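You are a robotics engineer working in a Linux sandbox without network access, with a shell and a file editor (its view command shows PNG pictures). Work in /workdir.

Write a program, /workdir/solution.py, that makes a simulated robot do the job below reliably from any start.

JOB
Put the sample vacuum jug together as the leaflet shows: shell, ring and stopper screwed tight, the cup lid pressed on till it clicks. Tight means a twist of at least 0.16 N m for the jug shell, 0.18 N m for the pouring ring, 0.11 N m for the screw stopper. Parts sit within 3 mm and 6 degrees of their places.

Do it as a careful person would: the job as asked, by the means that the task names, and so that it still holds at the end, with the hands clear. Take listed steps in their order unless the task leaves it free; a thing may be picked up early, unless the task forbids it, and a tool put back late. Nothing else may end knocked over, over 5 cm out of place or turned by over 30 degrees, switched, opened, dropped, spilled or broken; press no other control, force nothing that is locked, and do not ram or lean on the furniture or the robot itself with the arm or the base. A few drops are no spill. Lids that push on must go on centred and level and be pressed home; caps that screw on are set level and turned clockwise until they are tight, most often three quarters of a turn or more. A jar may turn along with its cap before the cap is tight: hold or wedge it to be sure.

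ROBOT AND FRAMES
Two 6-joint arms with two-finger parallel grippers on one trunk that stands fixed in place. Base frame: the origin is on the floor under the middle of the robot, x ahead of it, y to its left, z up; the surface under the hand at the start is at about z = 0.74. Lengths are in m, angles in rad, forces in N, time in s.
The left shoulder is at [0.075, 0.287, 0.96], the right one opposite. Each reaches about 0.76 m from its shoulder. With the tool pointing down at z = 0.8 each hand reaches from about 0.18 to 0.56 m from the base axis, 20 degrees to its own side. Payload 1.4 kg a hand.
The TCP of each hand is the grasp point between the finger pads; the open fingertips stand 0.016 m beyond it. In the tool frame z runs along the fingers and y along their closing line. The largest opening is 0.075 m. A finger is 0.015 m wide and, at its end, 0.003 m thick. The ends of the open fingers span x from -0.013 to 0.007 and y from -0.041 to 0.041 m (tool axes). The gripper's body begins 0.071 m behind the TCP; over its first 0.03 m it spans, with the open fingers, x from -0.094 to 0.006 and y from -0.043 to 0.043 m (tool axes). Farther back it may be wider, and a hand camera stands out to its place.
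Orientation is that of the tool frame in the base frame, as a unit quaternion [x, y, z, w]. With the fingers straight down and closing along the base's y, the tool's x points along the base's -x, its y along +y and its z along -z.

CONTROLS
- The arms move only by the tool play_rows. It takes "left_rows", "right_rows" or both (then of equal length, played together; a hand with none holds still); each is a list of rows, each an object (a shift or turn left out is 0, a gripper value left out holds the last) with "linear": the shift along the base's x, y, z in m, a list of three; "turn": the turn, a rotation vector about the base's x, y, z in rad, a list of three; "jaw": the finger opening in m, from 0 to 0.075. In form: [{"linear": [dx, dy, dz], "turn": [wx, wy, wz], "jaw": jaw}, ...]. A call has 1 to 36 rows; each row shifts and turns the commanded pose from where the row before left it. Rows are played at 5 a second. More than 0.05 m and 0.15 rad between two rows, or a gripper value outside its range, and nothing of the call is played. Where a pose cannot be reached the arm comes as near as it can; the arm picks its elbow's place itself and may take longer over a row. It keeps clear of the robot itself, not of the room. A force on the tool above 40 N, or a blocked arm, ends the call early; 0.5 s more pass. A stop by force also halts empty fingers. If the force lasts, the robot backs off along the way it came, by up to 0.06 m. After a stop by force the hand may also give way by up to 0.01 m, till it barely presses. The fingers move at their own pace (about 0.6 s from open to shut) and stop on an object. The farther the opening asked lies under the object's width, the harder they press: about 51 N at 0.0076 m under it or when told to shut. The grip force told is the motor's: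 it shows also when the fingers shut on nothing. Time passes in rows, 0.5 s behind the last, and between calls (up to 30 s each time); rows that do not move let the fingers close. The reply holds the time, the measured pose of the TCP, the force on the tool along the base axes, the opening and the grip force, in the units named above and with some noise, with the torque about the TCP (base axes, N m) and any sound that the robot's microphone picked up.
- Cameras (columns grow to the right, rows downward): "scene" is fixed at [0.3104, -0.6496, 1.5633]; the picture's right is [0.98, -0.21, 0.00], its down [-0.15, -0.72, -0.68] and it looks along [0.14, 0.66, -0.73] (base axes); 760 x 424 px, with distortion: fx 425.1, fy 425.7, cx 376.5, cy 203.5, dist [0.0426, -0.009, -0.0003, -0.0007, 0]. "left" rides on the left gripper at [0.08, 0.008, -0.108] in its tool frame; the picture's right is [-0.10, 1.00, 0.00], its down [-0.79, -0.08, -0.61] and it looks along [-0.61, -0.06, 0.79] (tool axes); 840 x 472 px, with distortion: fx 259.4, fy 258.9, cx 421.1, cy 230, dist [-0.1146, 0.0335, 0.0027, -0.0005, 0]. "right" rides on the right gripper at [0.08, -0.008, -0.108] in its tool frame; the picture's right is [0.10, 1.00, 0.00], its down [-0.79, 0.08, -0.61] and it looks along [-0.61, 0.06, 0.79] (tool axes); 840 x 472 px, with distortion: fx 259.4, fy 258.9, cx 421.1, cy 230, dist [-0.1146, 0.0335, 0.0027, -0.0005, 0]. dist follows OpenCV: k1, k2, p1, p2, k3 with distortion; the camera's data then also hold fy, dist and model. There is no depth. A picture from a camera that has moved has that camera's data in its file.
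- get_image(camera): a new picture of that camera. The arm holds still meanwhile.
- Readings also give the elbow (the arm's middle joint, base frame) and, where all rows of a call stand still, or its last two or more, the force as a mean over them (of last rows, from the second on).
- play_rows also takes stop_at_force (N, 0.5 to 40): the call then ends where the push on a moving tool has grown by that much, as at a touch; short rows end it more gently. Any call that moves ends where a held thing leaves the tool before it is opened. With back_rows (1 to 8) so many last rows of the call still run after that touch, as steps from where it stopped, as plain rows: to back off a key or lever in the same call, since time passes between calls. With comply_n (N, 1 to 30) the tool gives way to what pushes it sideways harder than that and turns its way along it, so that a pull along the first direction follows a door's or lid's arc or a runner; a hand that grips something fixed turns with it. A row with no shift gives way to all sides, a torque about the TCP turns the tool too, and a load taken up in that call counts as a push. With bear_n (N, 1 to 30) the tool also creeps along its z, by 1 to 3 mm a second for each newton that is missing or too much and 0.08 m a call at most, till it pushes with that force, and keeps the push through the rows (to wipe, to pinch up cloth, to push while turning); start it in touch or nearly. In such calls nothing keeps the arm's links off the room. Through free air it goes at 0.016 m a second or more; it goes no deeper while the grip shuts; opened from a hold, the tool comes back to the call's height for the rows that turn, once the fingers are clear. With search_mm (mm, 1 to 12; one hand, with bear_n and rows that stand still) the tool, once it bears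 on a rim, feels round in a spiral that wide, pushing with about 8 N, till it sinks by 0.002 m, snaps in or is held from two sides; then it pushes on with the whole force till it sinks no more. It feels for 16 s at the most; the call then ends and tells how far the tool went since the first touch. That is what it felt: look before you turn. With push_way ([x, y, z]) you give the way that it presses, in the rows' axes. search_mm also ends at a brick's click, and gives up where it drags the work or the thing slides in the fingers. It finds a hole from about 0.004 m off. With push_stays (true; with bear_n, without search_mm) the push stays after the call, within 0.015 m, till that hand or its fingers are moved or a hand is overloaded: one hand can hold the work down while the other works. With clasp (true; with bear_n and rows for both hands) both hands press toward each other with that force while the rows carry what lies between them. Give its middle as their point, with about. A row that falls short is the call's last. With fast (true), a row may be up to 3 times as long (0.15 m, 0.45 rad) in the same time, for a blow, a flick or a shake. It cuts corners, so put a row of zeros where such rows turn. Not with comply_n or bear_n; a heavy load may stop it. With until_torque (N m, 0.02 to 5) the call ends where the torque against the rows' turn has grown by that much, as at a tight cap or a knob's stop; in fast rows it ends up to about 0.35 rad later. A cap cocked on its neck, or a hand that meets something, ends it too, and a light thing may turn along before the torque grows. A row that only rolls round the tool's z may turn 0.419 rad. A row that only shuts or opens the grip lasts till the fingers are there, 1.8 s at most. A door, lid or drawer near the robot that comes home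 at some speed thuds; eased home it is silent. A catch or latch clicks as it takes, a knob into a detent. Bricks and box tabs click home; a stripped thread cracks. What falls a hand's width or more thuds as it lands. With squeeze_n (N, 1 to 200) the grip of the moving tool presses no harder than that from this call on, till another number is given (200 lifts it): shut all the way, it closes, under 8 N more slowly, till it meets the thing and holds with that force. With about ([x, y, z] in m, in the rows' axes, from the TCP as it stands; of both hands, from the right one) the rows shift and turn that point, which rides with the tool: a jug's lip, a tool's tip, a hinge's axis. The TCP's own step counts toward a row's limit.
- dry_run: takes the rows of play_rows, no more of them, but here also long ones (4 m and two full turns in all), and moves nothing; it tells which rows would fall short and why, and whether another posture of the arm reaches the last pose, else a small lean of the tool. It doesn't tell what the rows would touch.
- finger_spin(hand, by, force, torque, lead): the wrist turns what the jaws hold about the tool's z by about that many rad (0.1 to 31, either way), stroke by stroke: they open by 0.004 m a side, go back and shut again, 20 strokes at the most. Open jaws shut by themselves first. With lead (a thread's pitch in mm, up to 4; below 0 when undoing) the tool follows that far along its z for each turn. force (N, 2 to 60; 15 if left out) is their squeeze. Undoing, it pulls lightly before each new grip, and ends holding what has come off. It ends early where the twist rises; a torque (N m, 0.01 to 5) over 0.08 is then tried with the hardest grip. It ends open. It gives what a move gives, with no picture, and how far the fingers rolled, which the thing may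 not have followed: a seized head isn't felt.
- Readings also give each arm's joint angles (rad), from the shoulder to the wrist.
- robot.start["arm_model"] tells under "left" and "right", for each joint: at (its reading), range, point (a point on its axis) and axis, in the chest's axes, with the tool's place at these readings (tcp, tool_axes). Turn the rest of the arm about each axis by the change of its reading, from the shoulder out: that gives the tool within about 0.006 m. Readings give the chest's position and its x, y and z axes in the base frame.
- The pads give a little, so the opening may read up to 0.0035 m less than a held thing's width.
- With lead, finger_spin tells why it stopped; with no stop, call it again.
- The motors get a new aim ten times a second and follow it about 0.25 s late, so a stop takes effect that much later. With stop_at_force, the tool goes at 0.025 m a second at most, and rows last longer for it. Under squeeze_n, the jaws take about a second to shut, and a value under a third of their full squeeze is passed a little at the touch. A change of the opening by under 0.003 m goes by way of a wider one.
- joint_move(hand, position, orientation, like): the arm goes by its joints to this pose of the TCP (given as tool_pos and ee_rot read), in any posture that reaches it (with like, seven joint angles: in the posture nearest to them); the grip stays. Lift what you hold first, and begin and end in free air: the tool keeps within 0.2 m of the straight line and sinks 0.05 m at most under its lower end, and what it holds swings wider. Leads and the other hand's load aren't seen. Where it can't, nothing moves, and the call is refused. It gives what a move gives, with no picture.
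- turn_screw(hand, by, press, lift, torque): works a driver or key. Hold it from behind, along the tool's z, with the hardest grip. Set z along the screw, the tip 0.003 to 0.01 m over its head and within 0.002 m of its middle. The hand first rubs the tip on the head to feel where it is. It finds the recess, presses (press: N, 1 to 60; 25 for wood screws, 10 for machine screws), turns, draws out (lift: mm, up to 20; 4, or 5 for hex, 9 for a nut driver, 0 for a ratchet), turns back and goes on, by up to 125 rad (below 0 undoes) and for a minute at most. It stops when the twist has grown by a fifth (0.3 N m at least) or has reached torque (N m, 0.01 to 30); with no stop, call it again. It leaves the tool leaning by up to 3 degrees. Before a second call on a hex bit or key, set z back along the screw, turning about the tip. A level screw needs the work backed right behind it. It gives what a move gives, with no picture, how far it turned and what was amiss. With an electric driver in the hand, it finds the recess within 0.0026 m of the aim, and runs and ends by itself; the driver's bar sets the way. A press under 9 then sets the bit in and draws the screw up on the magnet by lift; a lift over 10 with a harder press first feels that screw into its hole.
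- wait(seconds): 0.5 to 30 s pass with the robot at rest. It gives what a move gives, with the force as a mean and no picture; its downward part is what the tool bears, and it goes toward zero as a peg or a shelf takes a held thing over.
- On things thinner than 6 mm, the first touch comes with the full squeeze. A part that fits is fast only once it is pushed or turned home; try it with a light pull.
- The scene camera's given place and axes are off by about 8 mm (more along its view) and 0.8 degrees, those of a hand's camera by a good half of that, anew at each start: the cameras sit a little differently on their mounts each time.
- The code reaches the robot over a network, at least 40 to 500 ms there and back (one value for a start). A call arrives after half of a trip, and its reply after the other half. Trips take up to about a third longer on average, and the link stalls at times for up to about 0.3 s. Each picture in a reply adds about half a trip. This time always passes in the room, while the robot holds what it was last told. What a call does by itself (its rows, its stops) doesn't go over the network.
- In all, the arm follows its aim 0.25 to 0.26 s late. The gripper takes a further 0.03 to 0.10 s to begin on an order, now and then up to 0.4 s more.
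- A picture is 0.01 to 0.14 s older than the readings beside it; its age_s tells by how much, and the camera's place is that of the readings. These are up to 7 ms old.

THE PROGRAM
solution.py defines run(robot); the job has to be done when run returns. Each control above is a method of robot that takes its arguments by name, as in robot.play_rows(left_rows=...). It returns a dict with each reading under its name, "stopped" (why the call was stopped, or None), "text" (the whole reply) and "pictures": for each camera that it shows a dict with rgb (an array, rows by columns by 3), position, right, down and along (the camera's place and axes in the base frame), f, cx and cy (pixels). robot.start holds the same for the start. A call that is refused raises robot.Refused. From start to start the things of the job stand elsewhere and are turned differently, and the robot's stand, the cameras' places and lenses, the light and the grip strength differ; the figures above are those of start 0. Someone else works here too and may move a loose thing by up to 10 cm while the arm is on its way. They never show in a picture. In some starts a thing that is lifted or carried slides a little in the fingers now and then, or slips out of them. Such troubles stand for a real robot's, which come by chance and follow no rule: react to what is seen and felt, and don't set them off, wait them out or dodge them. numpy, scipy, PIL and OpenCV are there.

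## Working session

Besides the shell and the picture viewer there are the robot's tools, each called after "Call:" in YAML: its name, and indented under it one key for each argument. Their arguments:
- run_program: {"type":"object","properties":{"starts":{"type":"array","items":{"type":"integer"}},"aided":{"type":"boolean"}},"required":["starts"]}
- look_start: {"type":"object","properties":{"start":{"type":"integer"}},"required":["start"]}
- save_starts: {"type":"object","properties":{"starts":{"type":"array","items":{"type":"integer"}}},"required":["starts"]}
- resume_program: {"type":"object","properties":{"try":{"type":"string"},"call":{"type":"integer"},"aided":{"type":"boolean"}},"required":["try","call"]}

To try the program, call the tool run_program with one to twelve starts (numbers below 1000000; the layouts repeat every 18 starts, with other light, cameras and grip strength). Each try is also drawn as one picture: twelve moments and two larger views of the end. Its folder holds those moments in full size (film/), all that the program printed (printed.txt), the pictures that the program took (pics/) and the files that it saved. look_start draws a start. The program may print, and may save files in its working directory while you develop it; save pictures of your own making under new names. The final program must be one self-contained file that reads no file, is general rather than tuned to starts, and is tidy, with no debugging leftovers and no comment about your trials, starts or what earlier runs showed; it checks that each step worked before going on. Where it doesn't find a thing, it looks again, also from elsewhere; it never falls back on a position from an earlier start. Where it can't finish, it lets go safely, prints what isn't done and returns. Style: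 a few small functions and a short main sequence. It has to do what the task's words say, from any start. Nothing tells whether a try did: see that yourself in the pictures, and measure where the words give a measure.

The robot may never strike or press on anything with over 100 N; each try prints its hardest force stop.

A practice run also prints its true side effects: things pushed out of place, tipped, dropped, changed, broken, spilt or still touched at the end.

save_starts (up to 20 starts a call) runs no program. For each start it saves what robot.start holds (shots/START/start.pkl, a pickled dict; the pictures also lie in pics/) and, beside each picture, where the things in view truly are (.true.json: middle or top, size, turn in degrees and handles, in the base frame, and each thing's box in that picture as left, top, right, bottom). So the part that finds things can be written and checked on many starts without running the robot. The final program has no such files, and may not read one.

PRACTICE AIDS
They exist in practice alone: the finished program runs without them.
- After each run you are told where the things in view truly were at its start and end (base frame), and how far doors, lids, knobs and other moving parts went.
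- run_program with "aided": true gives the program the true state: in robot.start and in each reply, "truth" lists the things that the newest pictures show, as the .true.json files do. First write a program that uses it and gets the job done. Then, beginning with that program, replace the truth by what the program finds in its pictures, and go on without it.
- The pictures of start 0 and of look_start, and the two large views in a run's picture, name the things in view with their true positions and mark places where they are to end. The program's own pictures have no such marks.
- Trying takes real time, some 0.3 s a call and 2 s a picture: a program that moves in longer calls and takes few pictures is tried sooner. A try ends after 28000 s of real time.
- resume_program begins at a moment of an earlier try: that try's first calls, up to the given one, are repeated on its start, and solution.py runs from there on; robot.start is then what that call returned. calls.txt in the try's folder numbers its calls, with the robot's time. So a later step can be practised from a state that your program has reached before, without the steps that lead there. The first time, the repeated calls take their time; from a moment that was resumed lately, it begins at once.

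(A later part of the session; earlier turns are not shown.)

```bash
cd /workdir && ls runs | tail -5 && grep -v -e '  sink' -e '  turn' runs/014_start2/out.txt | cut -c1-220 | head -150
```

```text
012_start25
013_start25
014_start2
014_start3
014_start7
[32]   fit shell [0.67 0.67 0.66 0.6 ]
[32] find shell True [ 1.535  0.475 -0.143] lean 6.3/6 age 0
[32]   fit base [0.6 0.6 0.6 0.6]
[32] find base True [-1.121  1.07   2.167] lean 0.5/0 age 1
[32]   fit cushion [0.68 0.68 0.69 0.68]
[32] find cushion True [-0.317  1.379  1.069] lean 0.9/0 age 0
[32]   fit cup [0.85 0.85 0.85 0.85]
[32] find cup True [-3.184  1.203  1.822] lean 0.8/0 age 0
[32]   fit liner [0.58 0.4  0.57 0.42]
[32] find liner True [0.596 0.28  0.504] lean 0.8/0 age 0
[32]   fit ring [0.72 0.72 0.72 0.5 ]
[32] find ring True [-2.13   1.376 -0.357] lean 9.9/10 age 0
[32]   fit stopper [0.71 0.71 0.06 0.21]
[32] find stopper True [-0.672  1.643  1.4  ] lean 0.3/0 age 0
[32]   fit handle [0.33 0.33 0.32 0.26]
[32]   fit handle [0.35 0.36 0.38 0.37 0.25]
[32] find handle False False
[32]   fit seal [0.82 0.82 0.82 0.56]
[32] find seal True [-0.695  2.582  0.232] lean 0.8/0 age 0
[32] board 0.87 [array([-0.183,  0.162,  0.013,  2.42 , -0.843,  2.839]), array([ 0.673,  0.251, -0.067,  3.949,  2.912, -0.418])]
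[32] shell 0.67 [ 1.837  1.202 -0.749] lean 6.2/6 age 0
[32] base 0.58 [-0.639  0.71   0.   ] lean 0.0/0 age 1
[32] cushion 0.71 [-0.151  1.259  0.5  ] lean 0.0/0 age 0
[32] cup 0.82 [-2.242  0.347  0.   ] lean 0.0/0 age 0
[32] liner 0.55 [0.623 0.4   0.   ] lean 0.0/0 age 0
[32] ring 0.71 [-2.271  1.298 -0.48 ] lean 9.9/10 age 0
[32] stopper 0.66 [-0.994  0.879  0.   ] lean 0.0/0 age 0
[32] seal 0.82 [-0.917  1.918 -0.1  ] lean 0.0/0 age 0
[62]   fit shell [0.64]
[62]   fit base [0.6]
[62]   fit cushion [0.68]
[62]   fit cup [0.87]
[62]   fit liner [0.59]
[62]   fit ring [0.75]
[62]   fit stopper [0.73]
[62]   fit seal [0.79]
[62]   fit base [0.6  0.6  0.6  0.6  0.61]
[62] find base True [-1.273  0.626  1.716] lean 0.3/0 age 1
[62]   fit handle [0.26 0.22 0.49 0.19]
[62]   fit handle [0.49 0.26 0.25 0.26 0.19]
[62] find handle True [-1.955 -0.185 -0.979] lean 44.0/44 age 0
[62] checkpoint stock0
[62] plan base 2000 2 0.22
[64] pick base right width 0.0045000000000000005 tilt 13 match 0.59 moved [ 0.026  0.006  0.436 -0.166  0.259 -0.   ] off truth [-1.321  0.407  0.437] lean 0.3/0 age 0
[69]  at grasp [-0.529 -0.356 -0.118 -0.019  0.13   0.177] [ 0.1 -0.6 -0.1] [ 0.642 -1.137 -2.149 -0.197  0.248  0.09 ]
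[70]  closed 0.0015 [-1.43 -0.52  1.54]
[72]  measure base 0.45 [ 4.274  0.186  0.951  2.086 -0.277 -1.967] off truth [-0.245  0.905  0.666] lean 1.9/2 age 0
[74]  measure base 0.52 [ 0.58   0.329 -0.071  0.297  0.399 -0.344] off truth [-0.54   2.709 -0.666] lean 0.8/1 age 0
[84] set down base 0.44 [-0.901  2.043  0.312] lean 0.1/0 age 0
[85] TROUBLE the base does not stand flat
[85] checkpoint trouble0
[117]   fit shell [0.66]
[117]   fit cushion [0.69]
[117]   fit cup [0.88]
[117]   fit liner [0.56]
[117]   fit ring [0.73]
[117]   fit stopper [0.75]
[117]   fit seal [0.83]
[117]   fit base [0.59]
[117]   fit handle [0.55]
[117]   fit base [0.59 0.59 0.59 0.59 0.6 ]
[117] find base True [-0.634  2.037  1.164] lean 0.7/0 age 3
[117] checkpoint stock1
[117] plan base 2000 3 0.18
[119] pick base left width 0.0045000000000000005 tilt 12 match 0.52 moved [ 0.617 -1.494 -0.52  -0.644 -0.634 -0.   ] off truth [-0.277  0.915 -0.526] lean 0.9/0 age 0
[123]  at grasp [ 0.102  0.093  0.114  0.23  -0.008 -0.237] [ 0.1 -0.5  0.7] [-2.618 -0.92  -3.648  0.     0.     0.   ]
[124]  closed 0.0026 [ 0.52 -0.48  1.01]
[126]  measure base 0.52 [ 0.411 -1.719  0.841  0.424  1.628  0.995] off truth [0.296 1.346 0.318] lean 1.7/2 age 0
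[128]  measure base 0.58 [ 0.517  0.857  0.129  0.275 -0.095 -0.056] off truth [ 1.753  1.936 -0.592] lean 0.6/0 age 0
[139] set down base 0.6 [0.89  0.973 0.157] lean 0.7/0 age 0
[140] TROUBLE the base does not stand flat
[140] checkpoint trouble1
[172]   fit shell [0.67]
[172]   fit cushion [0.66]
[172]   fit cup [0.87]
[172]   fit liner [0.59]
[172]   fit ring [0.74]
[172]   fit stopper [0.73]
[172]   fit seal [0.84]
[172]   fit handle [0.54]
[172]   fit base [0.58]
[172]   fit base [0.58 0.58 0.58 0.58 0.59]
[172] find base True [-0.389  1.415  1.327] lean 0.4/0 age 3
[172] checkpoint stock2
[172] plan base 2000 1 0.16
[174] pick base right width 0.0045000000000000005 tilt 17 match 0.45 moved [-0.338 -0.211  0.397 -0.231 -0.043 -0.   ] off truth [-0.934  1.046  0.397] lean 0.2/0 age 0
[180]  at grasp [-0.055  0.19   1.216  0.082 -0.235 -0.006] [ 0.   0.  -0.1] [-1.725  0.198 -3.03   0.     0.     0.   ]
[181]  closed 0.0016 [ 0.48 -0.06  1.08]
[183]  measure base 0.44 [ 1.234  2.636  1.502  1.315  1.379 -1.357] off truth [-0.373  2.481  0.327] lean 2.0/2 age 0
[185]  measure base 0.49 [ 0.092 -0.702 -0.854 -0.027  0.121  0.201] off truth [-0.89   2.313 -0.461] lean 0.8/1 age 0
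[195] set down base 0.47 [-0.748  1.68   0.515] lean 0.2/0 age 0
[197] checkpoint base_on
[197] plan cushion 2000 2 0.14
[199] pick cushion left width 0.058 tilt 11 match 0.65 moved [ 0.383 -0.835 -1.401  0.573  1.434 -0.   ] off truth [ 0.912  0.401 -0.904] lean 1.5/0 age 0
[203]  at grasp [-0.041 -0.147 -0.197  0.141 -0.218 -0.1  ] [-2.  -0.2  0.2] [-0.714 -1.387 -4.053  0.     0.     0.   ]
[204]  closed 0.0563 [-0.33  0.01  0.86]
[206]  measure cushion 0.55 [ 0.14  -0.204  1.032 -0.499 -1.899  0.003] off truth [0.966 0.875 0.935] lean 0.4/1 age 0
[208]  measure cushion 0.49 [ 0.04  -0.328  0.001  0.178 -0.341  0.005] off truth [1.062 1.241 0.157] lean 0.4/1 age 0
[208]  measure base 0.5 [ 1.39  -0.615  0.564  0.089 -0.043  0.   ] off truth [0.432 0.847 0.564] lean 0.1/0 age 0
[213]  measure cushion 0.32 [-0.095  0.308  1.434 -1.031 -0.37  -0.005] off truth [-0.021  0.559  0.834] lean 1.1/1 age 0
[213]  measure base 0.5 [-0.132 -0.373 -0.47  -0.104 -0.02  -0.   ] off truth [0.296 0.494 0.094] lean 0.1/0 age 0
[231]  rests cushion 0 1.3889461711795725
[235] inspect cushion left 0.53 [ 0.487 -0.768 -1.452] [ 1.272  0.963 -1.562] lean 1.3/0 age 0
[236] checkpoint cushion_on
[236] plan liner 2000 1 0.38
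[238] pick liner left width 0.0345 tilt 25 match 0.53 moved [ 1.059 -0.279 -0.882 -0.405 -0.261  0.   ] off truth [ 1.424  0.585 -0.884] lean 0.5/0 age 0
[241]  at grasp [ 0.777 -0.212  0.297  0.022 -0.205 -0.115] [-3.4  0.5 -0.7] [-0.168 -0.035 -3.185  0.     0.     0.   ]
[242]  closed 0.0354 [ 0.04 -0.29  0.67]
[244]  measure liner 0.48 [0.597 1.336 0.195 0.375 0.356 0.022] off truth [ 2.442  1.963 -0.05 ] lean 1.0/1 age 0
[246]  measure liner 0.61 [ 0.642 -0.354  0.47  -0.567 -0.892  0.02 ] off truth [-0.298  1.111 -0.193] lean 0.7/2 age 0
[246]  measure base 0.43 [-0.736  1.613  0.547 -0.004 -0.057  0.   ] off truth [0.036 1.34  0.641] lean 0.1/0 age 0
[252]  measure liner 0.61 [-0.507 -0.62   0.042 -0.199 -0.151  0.044] off truth [ 0.103  1.676 -0.479] lean 0.1/1 age 0
[252]  measure base 0.42 [ 0.422  0.241  0.238  0.013 -0.025  0.   ] off truth [0.454 1.578 0.879] lean 0.1/0 age 0
[270]  rests liner 0 -0.9703826178109054
[274] inspect liner left 0.56 [ 2.161 -1.669 -0.532] [0.935 2.127 0.001] lean 1.9/0 age 0
[275] checkpoint liner_on
[275] plan seal 2000 5 0.37
[277] pick seal right width 0.045 tilt 25 match 0.02 moved [ 0.522  8.139  2.055  0.452 -0.03  -0.   ] off truth [55.68  -0.067  1.954] lean 0.5/0 age 0
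[277] TROUBLE the seal is not where it was
[277] checkpoint trouble2
[309]   fit liner [0.64]
[309] jug liner 0.64 [-1.7    0.797 -1.67 ] [-1.062  2.539 -1.09 ] lean 0.2/0 age 0
[309]   fit shell [0.63]
[309]   fit cup [0.85]
[309]   fit ring [0.71]
[309]   fit stopper [0.74]
[309]   fit seal [0.01 0.29 0.5 ]
[309]   fit handle [0.53]
[309] checkpoint stock3
[309] plan shell 2000 1 0.23
[311] pick shell left width 0.051500000000000004 tilt 23 match 0.51 moved [-0.026 -0.294  1.361  0.21   0.063 -0.   ] off truth [2.002 0.833 0.341] lean 6.1/6 age 0
[315]  at grasp [-0.179 -0.53  -0.517  0.17   0.238 -0.018] [-0.3  0.7  1.2] [-1.499  0.169 -3.729  0.     0.     0.   ]
[316]  closed 0.0513 [-0.06 -0.11  0.1 ]
[318]  measure shell 0.52 [ 0.433  1.383  0.561 -0.121 -0.165  0.018] off truth [1.964 2.031 0.963] lean 5.9/6 age 0
[320]  measure shell 0.66 [-0.349 -0.025 -0.784 -0.069 -0.153 -0.014] off truth [-1.68   3.269  0.493] lean 0.5/1 age 0
[320]  measure liner 0.55 [ 0.501 -0.779 -0.039 -0.007  0.019 -0.   ] off truth [-0.535  1.769 -1.129] lean 0.0/0 age 0
[326]  measure shell 0.56 [-0.701 -0.159 -0.26   0.141 -0.049 -0.036] off truth [-0.795  2.429  0.098] lean 0.2/1 age 0
[326]  measure base 0.41 [-1.295  0.414 -0.055 -0.005 -0.003 -0.   ] off truth [ 0.336  0.348 -0.885] lean 0.1/0 age 0
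[344]  rests shell 0 7.37835600815806
[348] inspect shell left 0.6 [0.345 1.326 7.777] [0.423 3.199 0.491] lean 0.5/0 age 0
[349] checkpoint shell_on
[350] screw shell left [  72.   56. -168.]
[351] inspect shell left 0.59 [-0.785 -1.388  7.331] [0.285 1.422 0.047] lean 0.2/0 age 0
[355] inspect shell left 0.58 [0.067 0.523 7.475] [0.176 1.493 0.19 ] lean 0.2/0 age 0
[363]  closed 0.0512 [ 0.2  -0.32 -0.01]
[386] inspect shell left 0.58 [-0.388 -0.91   5.041] [-0.145  0.374 -0.243] lean 0.4/0 age 0
[394]  closed 0.0513 [ 0.3  -0.18  0.13]
[417] inspect shell left 0.58 [ 0.739 -0.135  2.444] [-0.411  0.229  0.16 ] lean 0.4/0 age 0
[422]  closed 0.0512 [-0.1  -0.02 -0.14]
[444] inspect shell left 0.61 [0.323 3.747 1.295] [-0.138  0.097  0.01 ] lean 0.4/0 age 0
```

View /workdir/runs/014_start2/film.png

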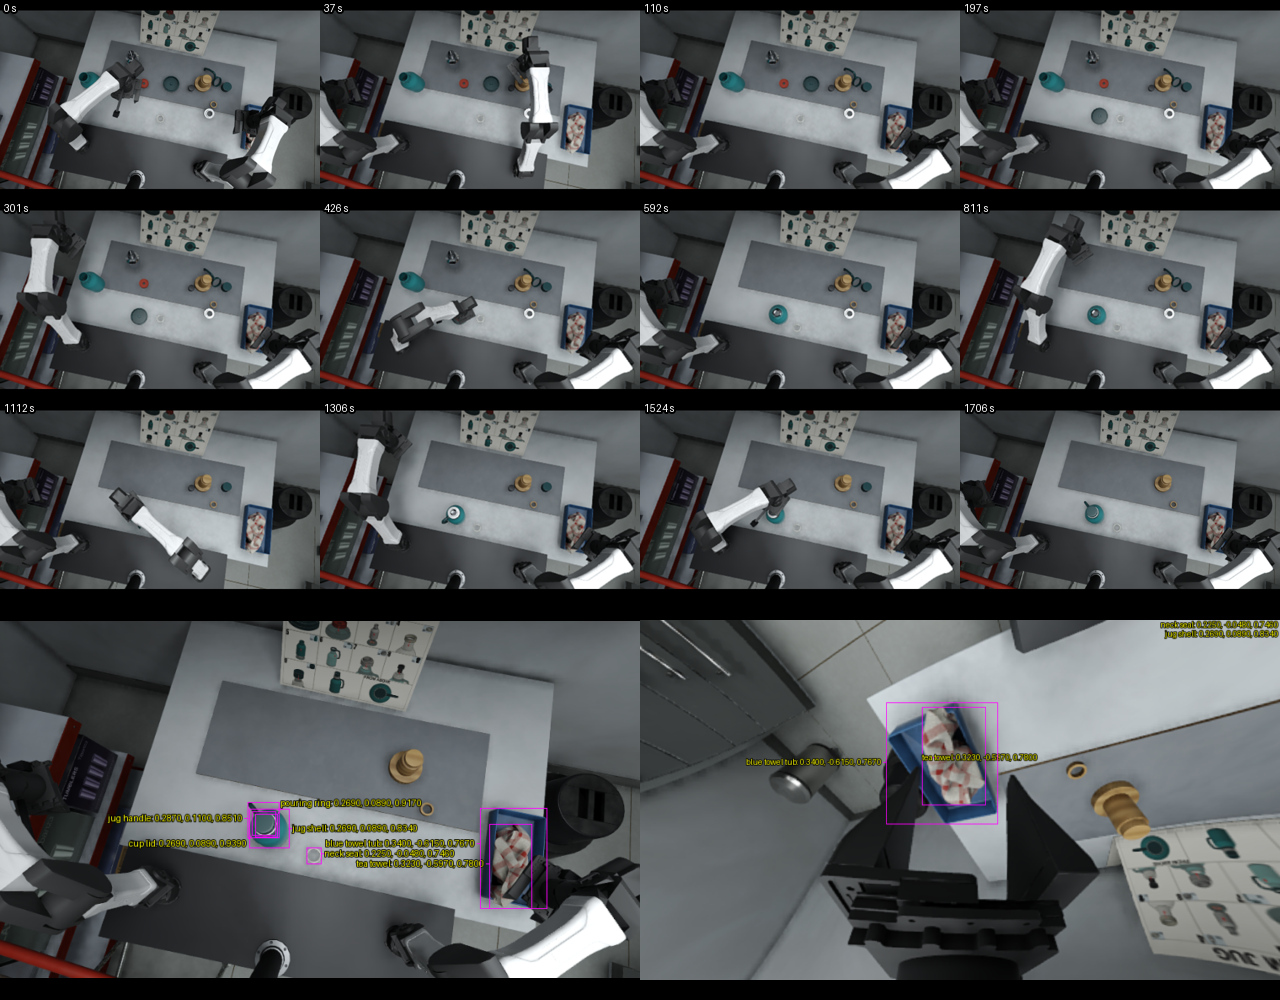

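```bash
cd /workdir && for d in runs/014_*; do echo $d; ls -l --time-style=full-iso $d | awk '{print $7, $9}' | cut -c1-8,19- | sort | tr '\n' ' '; echo; done; grep -v -e '  sink' -e '  turn' runs/014_start2/out.txt | cut -c1-200 | tail -n +151
```

```text
runs/014_start2
  00:00:00 calls.txt 00:00:00 film.png 10:24:57 solution.py 10:28:40 ck_stock0.pkl 10:29:17 ck_trouble0.pkl 10:30:08 ck_stock1.pkl 10:30:41 ck_trouble1.pkl 10:31:33 ck_stock2.pkl 10:32:03 ck_base_on.pkl 10:32:43 ck_cushion_on.pkl 10:33:25 ck_liner_on.pkl 10:33:31 ck_trouble2.pkl 10:34:12 ck_stock3.pkl 10:34:59 ck_shell_on.pkl 10:38:20 ck_trouble3.pkl 10:39:38 ck_stock4.pkl 10:40:56 ck_shell_fast.pkl 10:41:02 ck_trouble4.pkl 10:42:22 ck_stock5.pkl 10:43:55 ck_handle_on.pkl 10:44:56 ck_ring_on.pkl 10:49:36 ck_trouble5.pkl 10:50:46 ck_stock6.pkl 10:51:39 ck_ring_fast.pkl 10:52:24 ck_stopper_on.pkl 10:55:40 ck_stopper_fast.pkl 10:56:52 ck_cup_on.pkl 10:57:19 keep 10:57:19 pics 10:57:27 ck_cup_fast.pkl 10:57:27 out.txt 10:57:27 printed.txt 10:57:28 rec.pkl 10:59:06 film 
runs/014_start3
  00:00:00 calls.txt 00:00:00 film.png 10:24:58 solution.py 10:27:09 ck_stock0.pkl 10:27:44 ck_trouble0.pkl 10:28:30 ck_stock1.pkl 10:29:02 ck_trouble1.pkl 10:29:50 ck_stock2.pkl 10:30:24 ck_base_on.pkl 10:32:29 pics 10:32:30 keep 10:32:51 ck_trouble2.pkl 10:33:00 out.txt 10:33:00 printed.txt 10:33:00 rec.pkl 10:33:32 film 
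runs/014_start7
  00:00:00 calls.txt 00:00:00 film.png 10:24:58 solution.py 10:27:13 ck_stock0.pkl 10:27:53 ck_trouble0.pkl 10:28:57 ck_stock1.pkl 10:29:35 ck_trouble1.pkl 10:30:29 ck_stock2.pkl 10:31:05 ck_base_on.pkl 10:33:59 ck_cushion_on.pkl 10:34:56 ck_liner_on.pkl 10:36:03 ck_seal_on.pkl 10:37:33 ck_shell_on.pkl 10:41:16 ck_shell_fast.pkl 10:43:23 ck_handle_on.pkl 10:44:23 ck_ring_on.pkl 10:50:02 ck_ring_fast.pkl 10:51:12 ck_stopper_on.pkl 10:55:23 ck_stopper_fast.pkl 10:55:28 ck_trouble2.pkl 10:56:35 ck_stock3.pkl 10:58:20 ck_cup_on.pkl 10:58:50 pics 10:58:51 keep 10:58:57 ck_cup_fast.pkl 10:58:57 out.txt 10:58:57 printed.txt 10:58:58 rec.pkl 11:00:04 film 
[451]  closed 0.0512 [ 0.04 -0.18  0.16]
[456] inspect shell left 0.61 [-1.238  1.003  1.057] [-0.328  0.098 -0.227] lean 0.4/0 age 0
[464]  closed 0.0512 [-0.11 -0.13  0.45]
[469] inspect shell left 0.57 [-0.33   1.239  1.149] [ 0.353  0.211 -0.136] lean 0.4/0 age 0
[477]  closed 0.051 [ 0.06 -0.32  0.33]
[482] inspect shell left 0.61 [-1.942  0.61   0.952] [-0.383  0.756 -0.332] lean 0.4/0 age 0
[489]  closed 0.0509 [ 0.19 -0.27  0.19]
[494] inspect shell left 0.57 [-0.877  0.697  1.221] [ 0.418  0.582 -0.063] lean 0.4/0 age 0
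[501]  closed 0.0506 [ 0.04 -0.37  0.17]
[504] TROUBLE the shell does not come tight
[504] checkpoint trouble3
[539]   fit shell [0.67]
[539] jug shell 0.67 [-1.747  3.193 -0.231] [ 0.021  1.657 -0.298] lean 0.4/0 age 0
[539]   fit cup [0.86]
[539]   fit ring [0.71]
[539]   fit stopper [0.73]
[539]   fit handle [0.53 0.05 0.2 ]
[539]   fit handle [0.53 0.54 0.37 0.37 0.38]
[539]   fit handle [0.53 0.53 0.38 0.43 0.4 ]
[539] find handle True [-1.411  0.404 -0.233] lean 45.6/45 age 0
[539] checkpoint stock4
[540] screw shell left [  72.   56. -168.]
[541] inspect shell left 0.65 [ 0.104 -0.77   1.555] [0.416 1.05  0.035] lean 0.2/0 age 0
[545] inspect shell left 0.59 [ 0.173 -1.089  1.711] [0.496 0.217 0.192] lean 0.3/0 age 0
[551]  closed 0.0506 [ 0.49 -0.18  0.17]
[564] TIGHT shell 0.277 28 0.013
[569] inspect shell left 0.61 [5.989 0.719 1.729] [0.478 1.805 0.209] lean 0.2/0 age 0
[570] checkpoint shell_fast
[570] plan handle 2000 1 1.01
[572] pick handle right width 0.062 tilt 38 match 0.24 moved [-0.487  1.069 -0.979  0.281  0.235 -0.46 ] off truth [-1.661  1.256 -1.177] lean 45.6/45 age 0
[572] TROUBLE the handle is not where it was
[572] checkpoint trouble4
[604]   fit shell [0.68]
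[604] jug shell 0.68 [-0.95   0.89   1.109] [-0.366  1.974 -0.414] lean 0.4/0 age 0
[604]   fit cup [0.86]
[604]   fit ring [0.72]
[604]   fit stopper [0.72]
[604]   fit handle [0.53 0.06 0.19]
[604]   fit handle [0.53 0.35 0.32 0.36 0.36]
[604]   fit handle [0.53 0.35 0.29 0.27 0.31]
[604] find handle True [-0.995  0.549 -0.795] lean 45.5/45 age 0
[604] checkpoint stock5
[604] plan handle 2000 1 1.17
[606] pick handle right width 0.062 tilt 37 match 0.46 moved [-0.838  1.225 -0.763  0.077 -0.017  0.056] off truth [-1.864  1.815 -1.504] lean 45.5/45 age 0
[621]  at grasp [-2.23   0.12  -1.731  0.233  1.219 -0.067] [ 0.1 -1.1  2.7] [-5.882  3.523 -8.449  0.097  0.316  0.114]
[622]  closed 0.0602 [ 0.27 -0.44  1.08]
[624]  measure handle 0.57 [ 0.895 -0.223  0.223 -0.297 -0.209  0.357] off truth [-2.266  2.085 -0.034] lean 44.0/43 age 0
[627]  measure handle 0.6 [-1.587  0.902 -0.379  0.062  0.118 -0.044] off truth [-1.191  2.444 -1.982] lean 0.4/0 age 0
[627]  measure shell 0.52 [-0.527 -0.068 -0.099  0.285 -0.146 -0.   ] off truth [-1.107  1.488 -0.515] lean 0.3/0 age 0
[632]  measure handle 0.6 [ 0.171 -0.081  0.257  0.058 -0.102 -0.072] off truth [-0.708  3.197 -1.557] lean 0.3/0 age 0
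[632]  measure shell 0.53 [-0.022  0.561  0.869  0.126 -0.008  0.   ] off truth [-1.14   1.865  0.352] lean 0.4/0 age 0
[660]  rests handle 0 -2.149818634979317
[664] inspect handle right 0.65 [ 1.911  0.399 -0.517] [ 0.273  2.423 -2.358] lean 3.4/4 age 0
[665] checkpoint handle_on
[665] plan ring 2000 1 0.23
[667] pick ring right width 0.059000000000000004 tilt 27 match 0.43 moved [ 0.137  0.776  1.418 -0.206 -0.93   0.   ] off truth [-2.67   1.915  0.49 ] lean 10.8/10 age 0
[672]  at grasp [ 0.313 -0.328  0.358 -0.048 -0.099  0.034] [-1.  -0.3 -1. ] [-0.732  1.482 -2.636  0.     0.     0.   ]
[673]  closed 0.0578 [-0.72 -0.08  0.52]
[675]  measure ring 0.62 [ 0.368  0.417 -0.154  0.534  0.096  0.1  ] off truth [-2.632  1.466  0.854] lean 9.9/9 age 0
[677]  measure ring 0.54 [ 0.34   0.443  0.167 -0.152  0.248 -0.004] off truth [-1.542  2.39  -0.938] lean 0.3/1 age 0
[677]  measure shell 0.72 [-1.603 -0.58  -0.98   0.002 -0.004  0.   ] off truth [-0.838  1.681 -0.628] lean 0.4/0 age 0
[682]  measure ring 0.54 [ 0.085 -0.069 -0.128  0.211 -0.236 -0.004] off truth [-1.19   2.392 -0.652] lean 0.2/0 age 0
[682]  measure shell 0.59 [-0.006 -0.198  1.023 -0.336  0.157  0.   ] off truth [-0.613  1.976  0.399] lean 0.1/0 age 0
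[686]  rests ring 0 22.246971618621437
[690]  measure ring 0.54 [ 0.228 -0.18   0.38  -0.042  0.16  -0.016] off truth [-0.535  2.213 -0.161] lean 0.2/1 age 0
[690]  measure shell 0.53 [-0.026 -0.243  0.271 -0.102  0.149 -0.   ] off truth [-0.42   1.883  0.67 ] lean 0.2/0 age 0
[711]  rests ring 1 4.745778496442199
[715] inspect ring right 0.6 [-0.696  0.141  5.087] [-1.078  2.403 -0.343] lean 0.5/0 age 0
[716] checkpoint ring_on
[717] screw ring left [  72.   60. -164.]
[718] inspect ring left 0.66 [ 1.387 -0.333  4.675] [ 0.331  1.994 -0.755] lean 0.7/0 age 0
[722] inspect ring left 0.65 [-0.518 -0.66   5.782] [-0.174  1.37   0.352] lean 0.6/0 age 0
[729]  closed 0.058 [ 0.15 -0.01  0.35]
[751] inspect ring left 0.65 [-0.255  0.371  3.96 ] [-0.454  1.777  0.531] lean 0.5/0 age 0
[758]  closed 0.0574 [ 0.09 -0.22  0.53]
[780] inspect ring left 0.67 [0.402 1.275 2.146] [-0.036  2.049 -0.284] lean 0.5/0 age 0
[788]  closed 0.058 [-0.03 -0.3   0.29]
[810] inspect ring left 0.63 [-0.297  0.434  0.34 ] [-0.3    1.508 -0.09 ] lean 0.3/0 age 0
[817]  closed 0.0575 [ 0.16 -0.08  0.12]
[836] TIGHT ring 0.359 28 0.011
[841] inspect ring left 0.21 [ 2.175  1.361 -1.815] [ 6.781 -2.997 -1.247] lean 0.5/0 age 0
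[841] TROUBLE the ring does not sit on the jug
[841] checkpoint trouble5
[873]   fit shell [0.59]
[873] jug shell 0.59 [-4.956  6.939 -1.487] [ 0.427  0.55  -0.841] lean 1.2/0 age 0
[873]   fit handle [0.15 0.18 0.24 0.24 0.24 0.3  0.28 0.27 0.23 0.23 0.19 0.19 0.17 0.1  0.08 0.08 0.08 0.09 0.12 0.14 0.25 0.26 0.34 0.36 0.35 0.36 0.38 0.37 0.39 0.7  0.7  0.22 0.17 0.15 0.14 0.16]
[873] bow [-0.109  0.935 -0.638] lean 0.1/0 age 0
[873]   fit cup [0.86]
[873]   fit stopper [0.75 0.09 0.44]
[873]   fit stopper [0.75 0.74 0.74 0.74 0.16]
[873] find stopper True [-0.765  1.063  0.96 ] lean 0.5/0 age 0
[873] checkpoint stock6
[874] screw ring left [  72.   60. -164.]
[875] inspect ring left 0.68 [-0.227  0.971  0.47 ] [ 0.22   1.839 -0.471] lean 0.7/0 age 0
[880] inspect ring left 0.66 [ 0.191 -0.347  0.872] [ 0.407  1.503 -0.069] lean 0.7/0 age 0
[887]  closed 0.0579 [ 0.24 -0.02  0.44]
[896] TIGHT ring 0.277 22 0.007
[901] inspect ring left 0.61 [2.073 1.947 1.675] [0.538 2.491 0.734] lean 0.5/0 age 0
[901]   fit handle [0.13 0.12 0.13 0.14 0.15 0.16 0.15 0.17 0.18 0.19 0.22 0.19 0.15 0.14 0.14 0.11 0.12 0.14 0.15 0.14 0.15 0.16 0.26 0.25 0.16 0.16 0.18 0.35 0.33 0.33 0.5  0.23 0.13 0.16 0.27 0.18]
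[901] bow [ 0.323  2.266 -0.507] lean 0.4/0 age 0
[902] checkpoint ring_fast
[902] plan stopper 2000 5 0.46
[904] pick stopper right width 0.0375 tilt 30 match 0.49 moved [ 0.467 -1.176  0.223  0.026 -1.029  0.   ] off truth [-0.806 -0.072  0.218] lean 1.0/0 age 0
[909]  at grasp [ 0.526  0.348  0.506 -0.252  0.045  0.17 ] [ 0.2 -1.   0.2] [-0.361  0.327 -3.89   0.     0.     0.   ]
[910]  closed 0.0357 [-0.02  0.03  0.34]
[912]  measure stopper 0.47 [ 1.298 -0.714  0.622 -0.573  0.975 -0.02 ] off truth [ 0.034 -0.95   0.706] lean 1.1/2 age 0
[914]  measure stopper 0.69 [ 0.33   0.725 -0.029 -0.558  0.206  0.019] off truth [-0.663  4.094  0.094] lean 0.8/1 age 0
[914]  measure ring 0.55 [-2.052 -0.182  0.514  0.065 -0.058  0.   ] off truth [-1.47   2.396 -0.427] lean 0.1/0 age 0
[917]  measure stopper 0.51 [-0.196 -0.661 -0.28  -0.378  0.275 -0.02 ] off truth [-0.375  3.552  0.356] lean 0.7/0 age 0
[917]  measure ring 0.48 [ 0.313 -0.336  0.422  0.036 -0.056  0.   ] off truth [-1.172  2.05  -0.005] lean 0.2/0 age 0
[942]  rests stopper 0 6.1418209219555875
[946] inspect stopper right 0.47 [-1.382 -1.491  7.927] [-2.629  0.167  1.921] lean 0.3/0 age 0
[947] checkpoint stopper_on
[948] screw stopper left [  72.   60. -164.]
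[949] inspect stopper left 0.62 [2.997 2.622 5.094] [ 0.661  2.936 -0.913] lean 0.7/0 age 0
[954] inspect stopper left 0.65 [-0.785 -0.676  5.995] [-0.311  2.581 -0.012] lean 0.9/0 age 0
[962]  closed 0.0356 [ 0.12 -0.09  0.28]
[984] inspect stopper left 0.65 [1.079 0.628 4.422] [-0.27   2.182 -0.585] lean 0.8/0 age 0
[991]  closed 0.0357 [ 0.28 -0.07  0.14]
[1013] inspect stopper left 0.66 [0.52  0.424 2.514] [ 0.353  2.566 -0.492] lean 0.8/0 age 0
[1022]  closed 0.0357 [0.12 0.06 0.05]
[1044] inspect stopper left 0.69 [0.278 0.226 1.099] [-0.315  1.821  0.092] lean 0.9/0 age 0
[1051]  closed 0.036 [0.09 0.1  0.06]
[1064] TIGHT stopper 0.242 22 0.008
[1069] inspect stopper left 0.65 [-0.836  4.809  0.124] [0.854 2.509 0.118] lean 0.7/0 age 0
[1069]   fit handle [0.11 0.14 0.22 0.14 0.13 0.11 0.1  0.1  0.12 0.13 0.12 0.15 0.14 0.15 0.16 0.17 0.2  0.16 0.15 0.15 0.13 0.13 0.12 0.12 0.12 0.11 0.12 0.12 0.15 0.19 0.15 0.12 0.13 0.41 0.14 0.13
[1069] bow [-0.364  1.715  0.335] lean 0.2/0 age 0
[1070] checkpoint stopper_fast
[1070] plan cup 2000 2 0.27
[1072] pick cup right width 0.054 tilt 25 match 0.61 moved [ 0.246 -0.221 -0.172 -0.118 -0.317 -0.   ] off truth [-2.861  0.427 -0.173] lean 0.3/0 age 0
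[1082]  at grasp [ 0.563 -0.09   0.635 -0.06  -0.499  0.16 ] [ 0.  -0.2 -1.6] [-1.188  0.832 -1.967 -0.125  0.031  0.135]
[1083]  closed 0.0525 [-0.16 -0.16 -0.15]
[1085]  measure cup 0.61 [-0.742 -0.464  0.938 -0.035  1.259 -0.018] off truth [-2.646 -0.906  0.875] lean 1.6/1 age 0
[1088]  measure cup 0.68 [ 0.051  0.527  0.03  -0.089  0.516  0.001] off truth [-1.061  1.825 -0.471] lean 0.9/0 age 0
[1088]  measure ring 0.56 [-1.611 -0.599  0.026  0.084  0.014  0.   ] off truth [-0.909  1.971  0.021] lean 0.2/0 age 0
[1093]  measure cup 0.62 [0.081 0.293 0.354 0.088 0.072 0.002] off truth [-1.002  2.934 -0.157] lean 0.1/1 age 0
[1093]  measure ring 0.6 [-0.112  0.235  0.094  0.002 -0.018 -0.   ] off truth [-1.025  2.205  0.115] lean 0.2/0 age 0
[1113]  rests cup 0 1.2063724480774196
[1117] inspect cup right 0.56 [-0.414 -4.694  2.928] [-1.56  -3.287  1.033] lean 1.8/0 age 0
[1118] checkpoint cup_on
[1120] inspect cup left 0.69 [0.999 5.447 1.688] [-0.411  2.638 -0.197] lean 0.6/0 age 0
[1125]   press 3 [ 1.515 -0.973 -0.511 -0.127 -0.48  -0.128] [-0.8  0.3  3.1]
[1126]   press 6 [ 1.909 -1.376 -0.012 -0.127 -0.48  -0.128] [ 0.  -1.   6.2]
[1127]   press 9 [ 2.52  -2.309  1.166 -0.299 -0.537  0.085] [ 0.6 -0.3  9.5]
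[1128] HEARD snap
[1128]   press 12 [ 2.305 -1.629  1.962 -0.319 -0.605 -0.024] [ 0.2 -0.5 11. ]
[1131] inspect cup left 0.62 [-1.302  2.832  2.974] [-1.527  4.84   3.072] lean 2.6/0 age 0
[1131]   fit handle [0.79 0.17 0.16 0.16 0.24 0.34 0.34 0.34 0.33 0.35 0.32 0.22 0.13 0.11 0.12 0.11 0.14 0.12 0.13 0.13 0.16 0.19 0.28 0.54 0.54 0.54 0.53 0.53 0.52 0.42 0.2  0.16 0.19 0.17 0.18 0.2 
[1131] bow [-0.133  2.338 -0.396] lean 0.3/0 age 0
[1132] checkpoint cup_fast
```

```bash
cd /workdir && grep -v -e '  sink' -e '  turn' -e '  fit' runs/014_start3/out.txt | cut -c1-190 | awk '/base_on/{p=1} p' | tail -n 70
```

```text
[176] checkpoint base_on
[176] plan cushion 2000 3 0.27
[178] pick cushion left width 0.058 tilt 19 match 0.55 moved [-0.433 -0.514  0.143  1.497  0.854 -0.   ] off truth [-1.746 -0.122 -0.1  ] lean 9.0/10 age 0
[182]  at grasp [-0.119  0.485  0.036  0.29  -0.307 -0.097] [-0.2  0.5 -0.1] [ 2.724 -2.76  -1.254  0.     0.     0.   ]
[183]  closed 0.0568 [-0.23  0.07 -0.03]
[185]  measure cushion 0.48 [ 0.878 -0.669  0.547 -1.086 -1.637 -0.195] off truth [-1.639  1.044  0.206] lean 10.1/10 age 0
[187]  measure cushion 0.42 [ 0.846 -0.288 -0.74  -0.292 -0.3    0.004] off truth [-1.604 -0.612 -0.61 ] lean 0.8/1 age 0
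[187]  measure base 0.49 [-0.523  0.142  0.369  0.087 -0.027 -0.   ] off truth [-0.575 -0.309  0.369] lean 0.1/0 age 0
[193]  measure cushion 0.35 [-0.962  1.086  4.181 -2.658 -0.646  0.   ] off truth [-2.429  0.933  4.017] lean 2.9/1 age 0
[193]  measure base 0.53 [-0.098 -0.241 -0.035 -0.133 -0.035  0.   ] off truth [-0.679 -0.525  0.335] lean 0.1/0 age 0
[208]  rests cushion 0 7.965980943178241
[211]  measure cushion 0.36 [-0.106 -0.12   1.103 -2.177 -0.36  -0.015] off truth [-2.075  0.359  5.685] lean 2.3/3 age 0
[211]  measure base 0.58 [-0.072  0.701  0.315  0.024 -0.152 -0.   ] off truth [-0.78   0.172  0.651] lean 0.2/0 age 0
[217]  rests cushion 1 9.541872886827507
[223]  rests cushion 2 14.911344516672308
[228]  rests cushion 3 12.472315895624252
[235]  measure cushion 0.3 [ 0.211 -0.098  1.734 -1.037 -1.705  0.002] off truth [-2.037  1.127  7.278] lean 2.2/5 age 0
[235]  measure base 0.58 [-0.175  0.074  0.032  0.029 -0.022  0.   ] off truth [-0.96  -0.76   0.683] lean 0.2/0 age 0
[240]  rests cushion 4 11.32452644731463
[244]  measure cushion 0.26 [-0.158  0.068  2.402 -3.286 -1.001 -0.048] off truth [-1.008  1.628  9.085] lean 3.7/7 age 0
[244]  measure base 0.61 [ 1.005  0.94  -0.114  0.007  0.043 -0.   ] off truth [0.053 0.179 0.569] lean 0.2/0 age 0
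[246]  rests cushion 5 17.73018539004678
[254]  rests cushion 6 13.529926817533399
[263]  rests cushion 7 13.94395609939525
[266]  measure cushion 0.24 [-0.27  -1.083  2.739 -2.021 -1.032  0.024] off truth [-1.213  1.043 11.429] lean 2.2/10 age 0
[266]  measure base 0.64 [-1.083 -0.288  0.7    0.122 -0.053  0.   ] off truth [-1.04  -0.132  1.269] lean 0.3/0 age 0
[268]  rests cushion 8 17.490306462256132
[273]  measure cushion 0.25 [ 0.364  0.528  1.846 -2.565 -0.671 -0.056] off truth [-1.247  0.831 13.957] lean 3.0/12 age 0
[273]  measure base 0.63 [ 0.522  0.94  -0.69   0.209  0.042  0.   ] off truth [-0.511  0.768  0.578] lean 0.4/0 age 0
[275]  rests cushion 9 20.330830886533313
[290]  rests cushion 10 17.04891277900289
[297]  rests cushion 11 14.142422926194387
[304]  measure cushion 0.36 [  0.395  -0.527   5.606 -15.911 -11.007   0.136] off truth [-1.375  2.143 18.414] lean 19.3/3 age 0
[304]  measure base 0.57 [ 0.772  0.706 -0.53   0.159 -0.023 -0.   ] off truth [0.257 1.443 0.047] lean 0.6/0 age 0
[305]  rests cushion 12 24.817556279913667
[319]  measure cushion 0.34 [-0.58   4.138 -8.318  5.804  1.253 -0.047] off truth [ 2.14  -0.142  8.196] lean 7.6/14 age 0
[319]  measure base 0.6 [-3.546  5.266 -2.52   0.061 -0.073  0.   ] off truth [ 0.697  0.698 -2.472] lean 0.6/0 age 0
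[323]  rests cushion 13 14.687479594896136
[333]  rests cushion 14 14.496943493529146
[342]  rests cushion 15 14.780515118590909
[342] TROUBLE the cushion does not go on
[342] checkpoint trouble2
[352] Traceback (most recent call last):
  File "solution.py", line 1639, in run
    try: main(robot)
         ~~~~^^^^^^^
  File "solution.py", line 1570, in run
    take_stock(bench)
    ~~~~~~~~~~^^^^^^^
  File "solution.py", line 1542, in take_stock
    withdraw(bench)
    ~~~~~~~~^^^^^^^
  File "solution.py", line 1530, in withdraw
    put_back(bench, arm)
    ~~~~~~~~^^^^^^^^^^^^
  File "solution.py", line 1205, in put_back
    set_down(bench, arm, min([part.picked_at] * on_table + list(resting_poses(bench, part)), key=cost))
                             ~~~~~~~~~~~~~~~~~^~~~~~~~~~
TypeError: can't multiply sequence by non-int of type 'numpy.bool'
```

```bash
cd /workdir && grep -v -e '  sink' -e '  turn' -e '  fit' -e ' closed' -e 'at grasp' runs/014_start7/out.txt | cut -c1-150 | awk '/base_on/{p=1} p' | grep -v 'measure' 
```

```text
[165] checkpoint base_on
[165] plan cushion 2000 4 0.42
[167] pick cushion left width 0.058 tilt 20 match 0.49 moved [-0.48  -1.084  0.392  0.844  1.067 -0.   ] off truth [ 0.571 -1.5    0.887] lean 1.4/0 a
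[197]  rests cushion 0 4.625682078366888
[207]  rests cushion 1 6.09449242470117
[212]  rests cushion 2 14.525055121193397
[216]  rests cushion 3 14.341948445754094
[223]  rests cushion 4 13.692318166994566
[236]  rests cushion 5 5.210957317416387
[240]  rests cushion 6 16.661705282312365
[249]  rests cushion 7 6.363272081969962
[255]  rests cushion 8 14.503465270431226
[276]  rests cushion 9 4.478557772045977
[289]  rests cushion 10 4.933845806162185
[312]  rests cushion 11 0.5083032878562266
[316] inspect cushion left 0.61 [ 0.113 -1.004 -2.505] [ 0.911 -0.327 -1.116] lean 0.8/0 age 0
[317] checkpoint cushion_on
[317] plan liner 2000 1 0.42
[319] pick liner left width 0.0345 tilt 30 match 0.46 moved [ 1.074 -0.637 -1.061 -0.382 -0.495 -0.   ] off truth [ 1.844 -0.295 -1.068] lean 0.6/0 ag
[360]  rests liner 0 -0.9628266530625762
[364] inspect liner left 0.65 [ 0.742 -2.167 -0.989] [-1.012 -0.016  0.322] lean 1.3/0 age 0
[365] checkpoint liner_on
[365] plan seal 2000 4 0.41
[367] pick seal right width 0.045 tilt 25 match 0.63 moved [ 1.484  1.072 -1.996 -0.137 -0.638  0.   ] off truth [ 0.549 -0.101 -2.096] lean 0.7/0 age
[410]  rests seal 0 1.1752806224175627
[414] inspect seal right 0.62 [-0.123  1.641  1.994] [-1.237  0.46  -1.192] lean 0.4/0 age 0
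[415] checkpoint seal_on
[415] plan shell 2000 1 0.42
[417] pick shell left width 0.051500000000000004 tilt 26 match 0.56 moved [ 0.181 -0.797 -0.015  0.057 -0.644  0.   ] off truth [ 1.755 -1.924  0.079]
[452]  rests shell 0 9.743951616735801
[478]  rests shell 1 8.933892400833976
[482] inspect shell left 0.68 [-0.838  1.381  9.265] [-0.692  1.625  1.209] lean 0.7/0 age 0
[483] checkpoint shell_on
[484] screw shell left [  64.   52. -172.]
[485] inspect shell left 0.67 [-1.682 -0.109  8.874] [-1.697  0.006  0.824] lean 0.4/0 age 0
[489] inspect shell left 0.66 [-0.286  0.181  8.971] [-1.932  0.159  0.92 ] lean 0.4/0 age 0
[518] inspect shell left 0.65 [-1.049  1.085  7.217] [-2.042  0.073  1.165] lean 0.6/0 age 0
[548] inspect shell left 0.66 [-0.467 -0.063  4.824] [-2.493  0.108  1.772] lean 0.5/0 age 0
[574] TIGHT shell 0.28 28 0.02
[579] inspect shell left 0.65 [0.611 1.717 3.433] [-1.846  0.691  1.385] lean 0.1/0 age 0
[580] checkpoint shell_fast
[580] plan handle 2000 3 3.86
[580] plan handle 6000 1 3.23
[580] plan handle 30000 7 2.91
[582] pick handle right width 0.012199999999999999 tilt 18 match 0.56 moved [ 0.371  0.116 -1.214  0.183  0.204  0.233] off truth [ 0.244 -1.619 -0.95
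[627]  rests handle 0 -1.3858484731087417
[631] inspect handle right 0.67 [1.303 0.062 0.563] [ 0.558  0.058 -1.242] lean 3.4/4 age 0
[632] checkpoint handle_on
[632] plan ring 2000 1 0.16
[634] pick ring left width 0.059000000000000004 tilt 20 match 0.53 moved [-0.346 -0.658  0.598 -0.513 -0.322  0.   ] off truth [ 0.128 -0.27   0.598] 
[664]  rests ring 0 7.587453205187056
[668] inspect ring left 0.66 [-0.17   0.979  7.867] [-0.986  0.968  0.658] lean 0.7/0 age 0
[669] checkpoint ring_on
[670] screw ring left [  64.   52. -172.]
[671] inspect ring left 0.75 [0.197 0.01  7.993] [-0.83   0.639  0.781] lean 0.6/0 age 0
[675] inspect ring left 0.74 [-0.358 -0.162  7.938] [-1.273  0.541  0.727] lean 0.6/0 age 0
[705] inspect ring left 0.7 [-0.058  0.112  6.567] [-1.267  0.619  1.356] lean 0.6/0 age 0
[733] inspect ring left 0.67 [ 0.084 -0.306  4.862] [-2.086  0.33   0.651] lean 0.5/0 age 0
[762] inspect ring left 0.67 [0.062 0.053 2.953] [-1.137  0.372  0.742] lean 0.6/0 age 0
[787] TIGHT ring 0.343 28 0.02
[792] inspect ring left 0.63 [ 0.955 -0.302  2.487] [-1.13   1.093  1.276] lean 0.4/0 age 0
[792] bow [-1.006  1.163 -0.188] lean 0.6/0 age 0
[793] checkpoint ring_fast
[793] plan stopper 2000 2 0.14
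[795] pick stopper left width 0.0375 tilt 21 match 0.54 moved [ 0.78   0.56   1.182 -0.276 -1.067  0.   ] off truth [0.264 0.831 1.179] lean 1.1/0 age
[833]  rests stopper 0 5.902530298915742
[837] inspect stopper left 0.51 [-2.014  2.256  7.394] [-1.55   1.014  1.295] lean 0.2/0 age 0
[838] checkpoint stopper_on
[839] screw stopper left [  64.   52. -172.]
[840] inspect stopper left 0.62 [0.214 0.101 6.637] [-1.031  1.297  0.537] lean 1.1/0 age 0
[846] inspect stopper left 0.52 [-0.751 -0.284  6.807] [-1.943  1.245  0.706] lean 1.2/0 age 0
[875] inspect stopper left 0.58 [0.063 0.112 5.63 ] [-0.831  0.259  0.53 ] lean 1.1/0 age 0
[905] inspect stopper left 0.59 [ 0.316 -0.58   3.609] [-1.548  0.634  0.509] lean 0.9/0 age 0
[934] inspect stopper left 0.62 [-0.181 -0.029  1.545] [-1.717  1.627  0.445] lean 1.0/0 age 0
[955] TIGHT stopper 0.266 22 0.024
[960] inspect stopper left 0.64 [ 1.505 -0.849  0.744] [-0.109  1.579  0.643] lean 0.9/0 age 0
[960] bow [-0.144  1.31   0.426] lean 0.2/0 age 0
[961] checkpoint stopper_fast
[961] plan cup 2000 2 0.25
[963] pick cup left width 0.054 tilt 13 match 0.0 moved [-4.214  5.641 -0.394 -0.251 -0.072 -0.   ] off truth [-31.98  -54.079  -0.394] lean 0.3/0 age
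[963] TROUBLE the cup is not where it was
[963] checkpoint trouble2
[995] jug shell 0.79 [-0.337 -0.827 -0.11 ] [-1.215  0.267 -0.125] lean 1.4/0 age 0
[995] bow [-0.531  0.309 -0.622] lean 0.2/0 age 0
[995] find cup True [0.068 0.228 0.747] lean 1.2/0 age 0
[995] checkpoint stock3
[995] plan cup 2000 2 0.28
[997] pick cup left width 0.054 tilt 24 match 0.52 moved [-0.122 -0.711  0.055 -0.12  -0.221 -0.   ] off truth [-0.09  -0.298  0.055] lean 0.3/0 age 0
[1037]  rests cup 0 1.265070548199354
[1041] inspect cup left 0.64 [ 0.119 -0.632  2.176] [-0.831  1.649 -0.133] lean 1.3/0 age 0
[1042] checkpoint cup_on
[1044] inspect cup left 0.63 [0.064 0.385 3.136] [-0.904  1.839  0.833] lean 0.5/0 age 0
[1048]   press 3 [ 0.848 -2.319  0.261 -0.52  -0.539 -0.37 ] [-0.1  0.6  4.6]
[1049]   press 6 [ 1.661 -2.383  0.956 -0.832 -0.696 -0.268] [-1.   0.6  5.3]
[1050]   press 9 [ 2.194 -3.3    1.726 -0.934 -0.944 -0.341] [-0.4  0.5  9. ]
[1051] HEARD snap
[1051]   press 12 [ 1.639 -2.829  2.647 -1.009 -0.73  -0.416] [-0.8 -1.  12.3]
[1054] inspect cup left 0.56 [-0.052 -0.01   1.534] [-0.921  0.762  1.231] lean 0.4/0 age 0
[1054] bow [-0.772  2.007  0.887] lean 0.7/0 age 0
[1055] checkpoint cup_fast
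```

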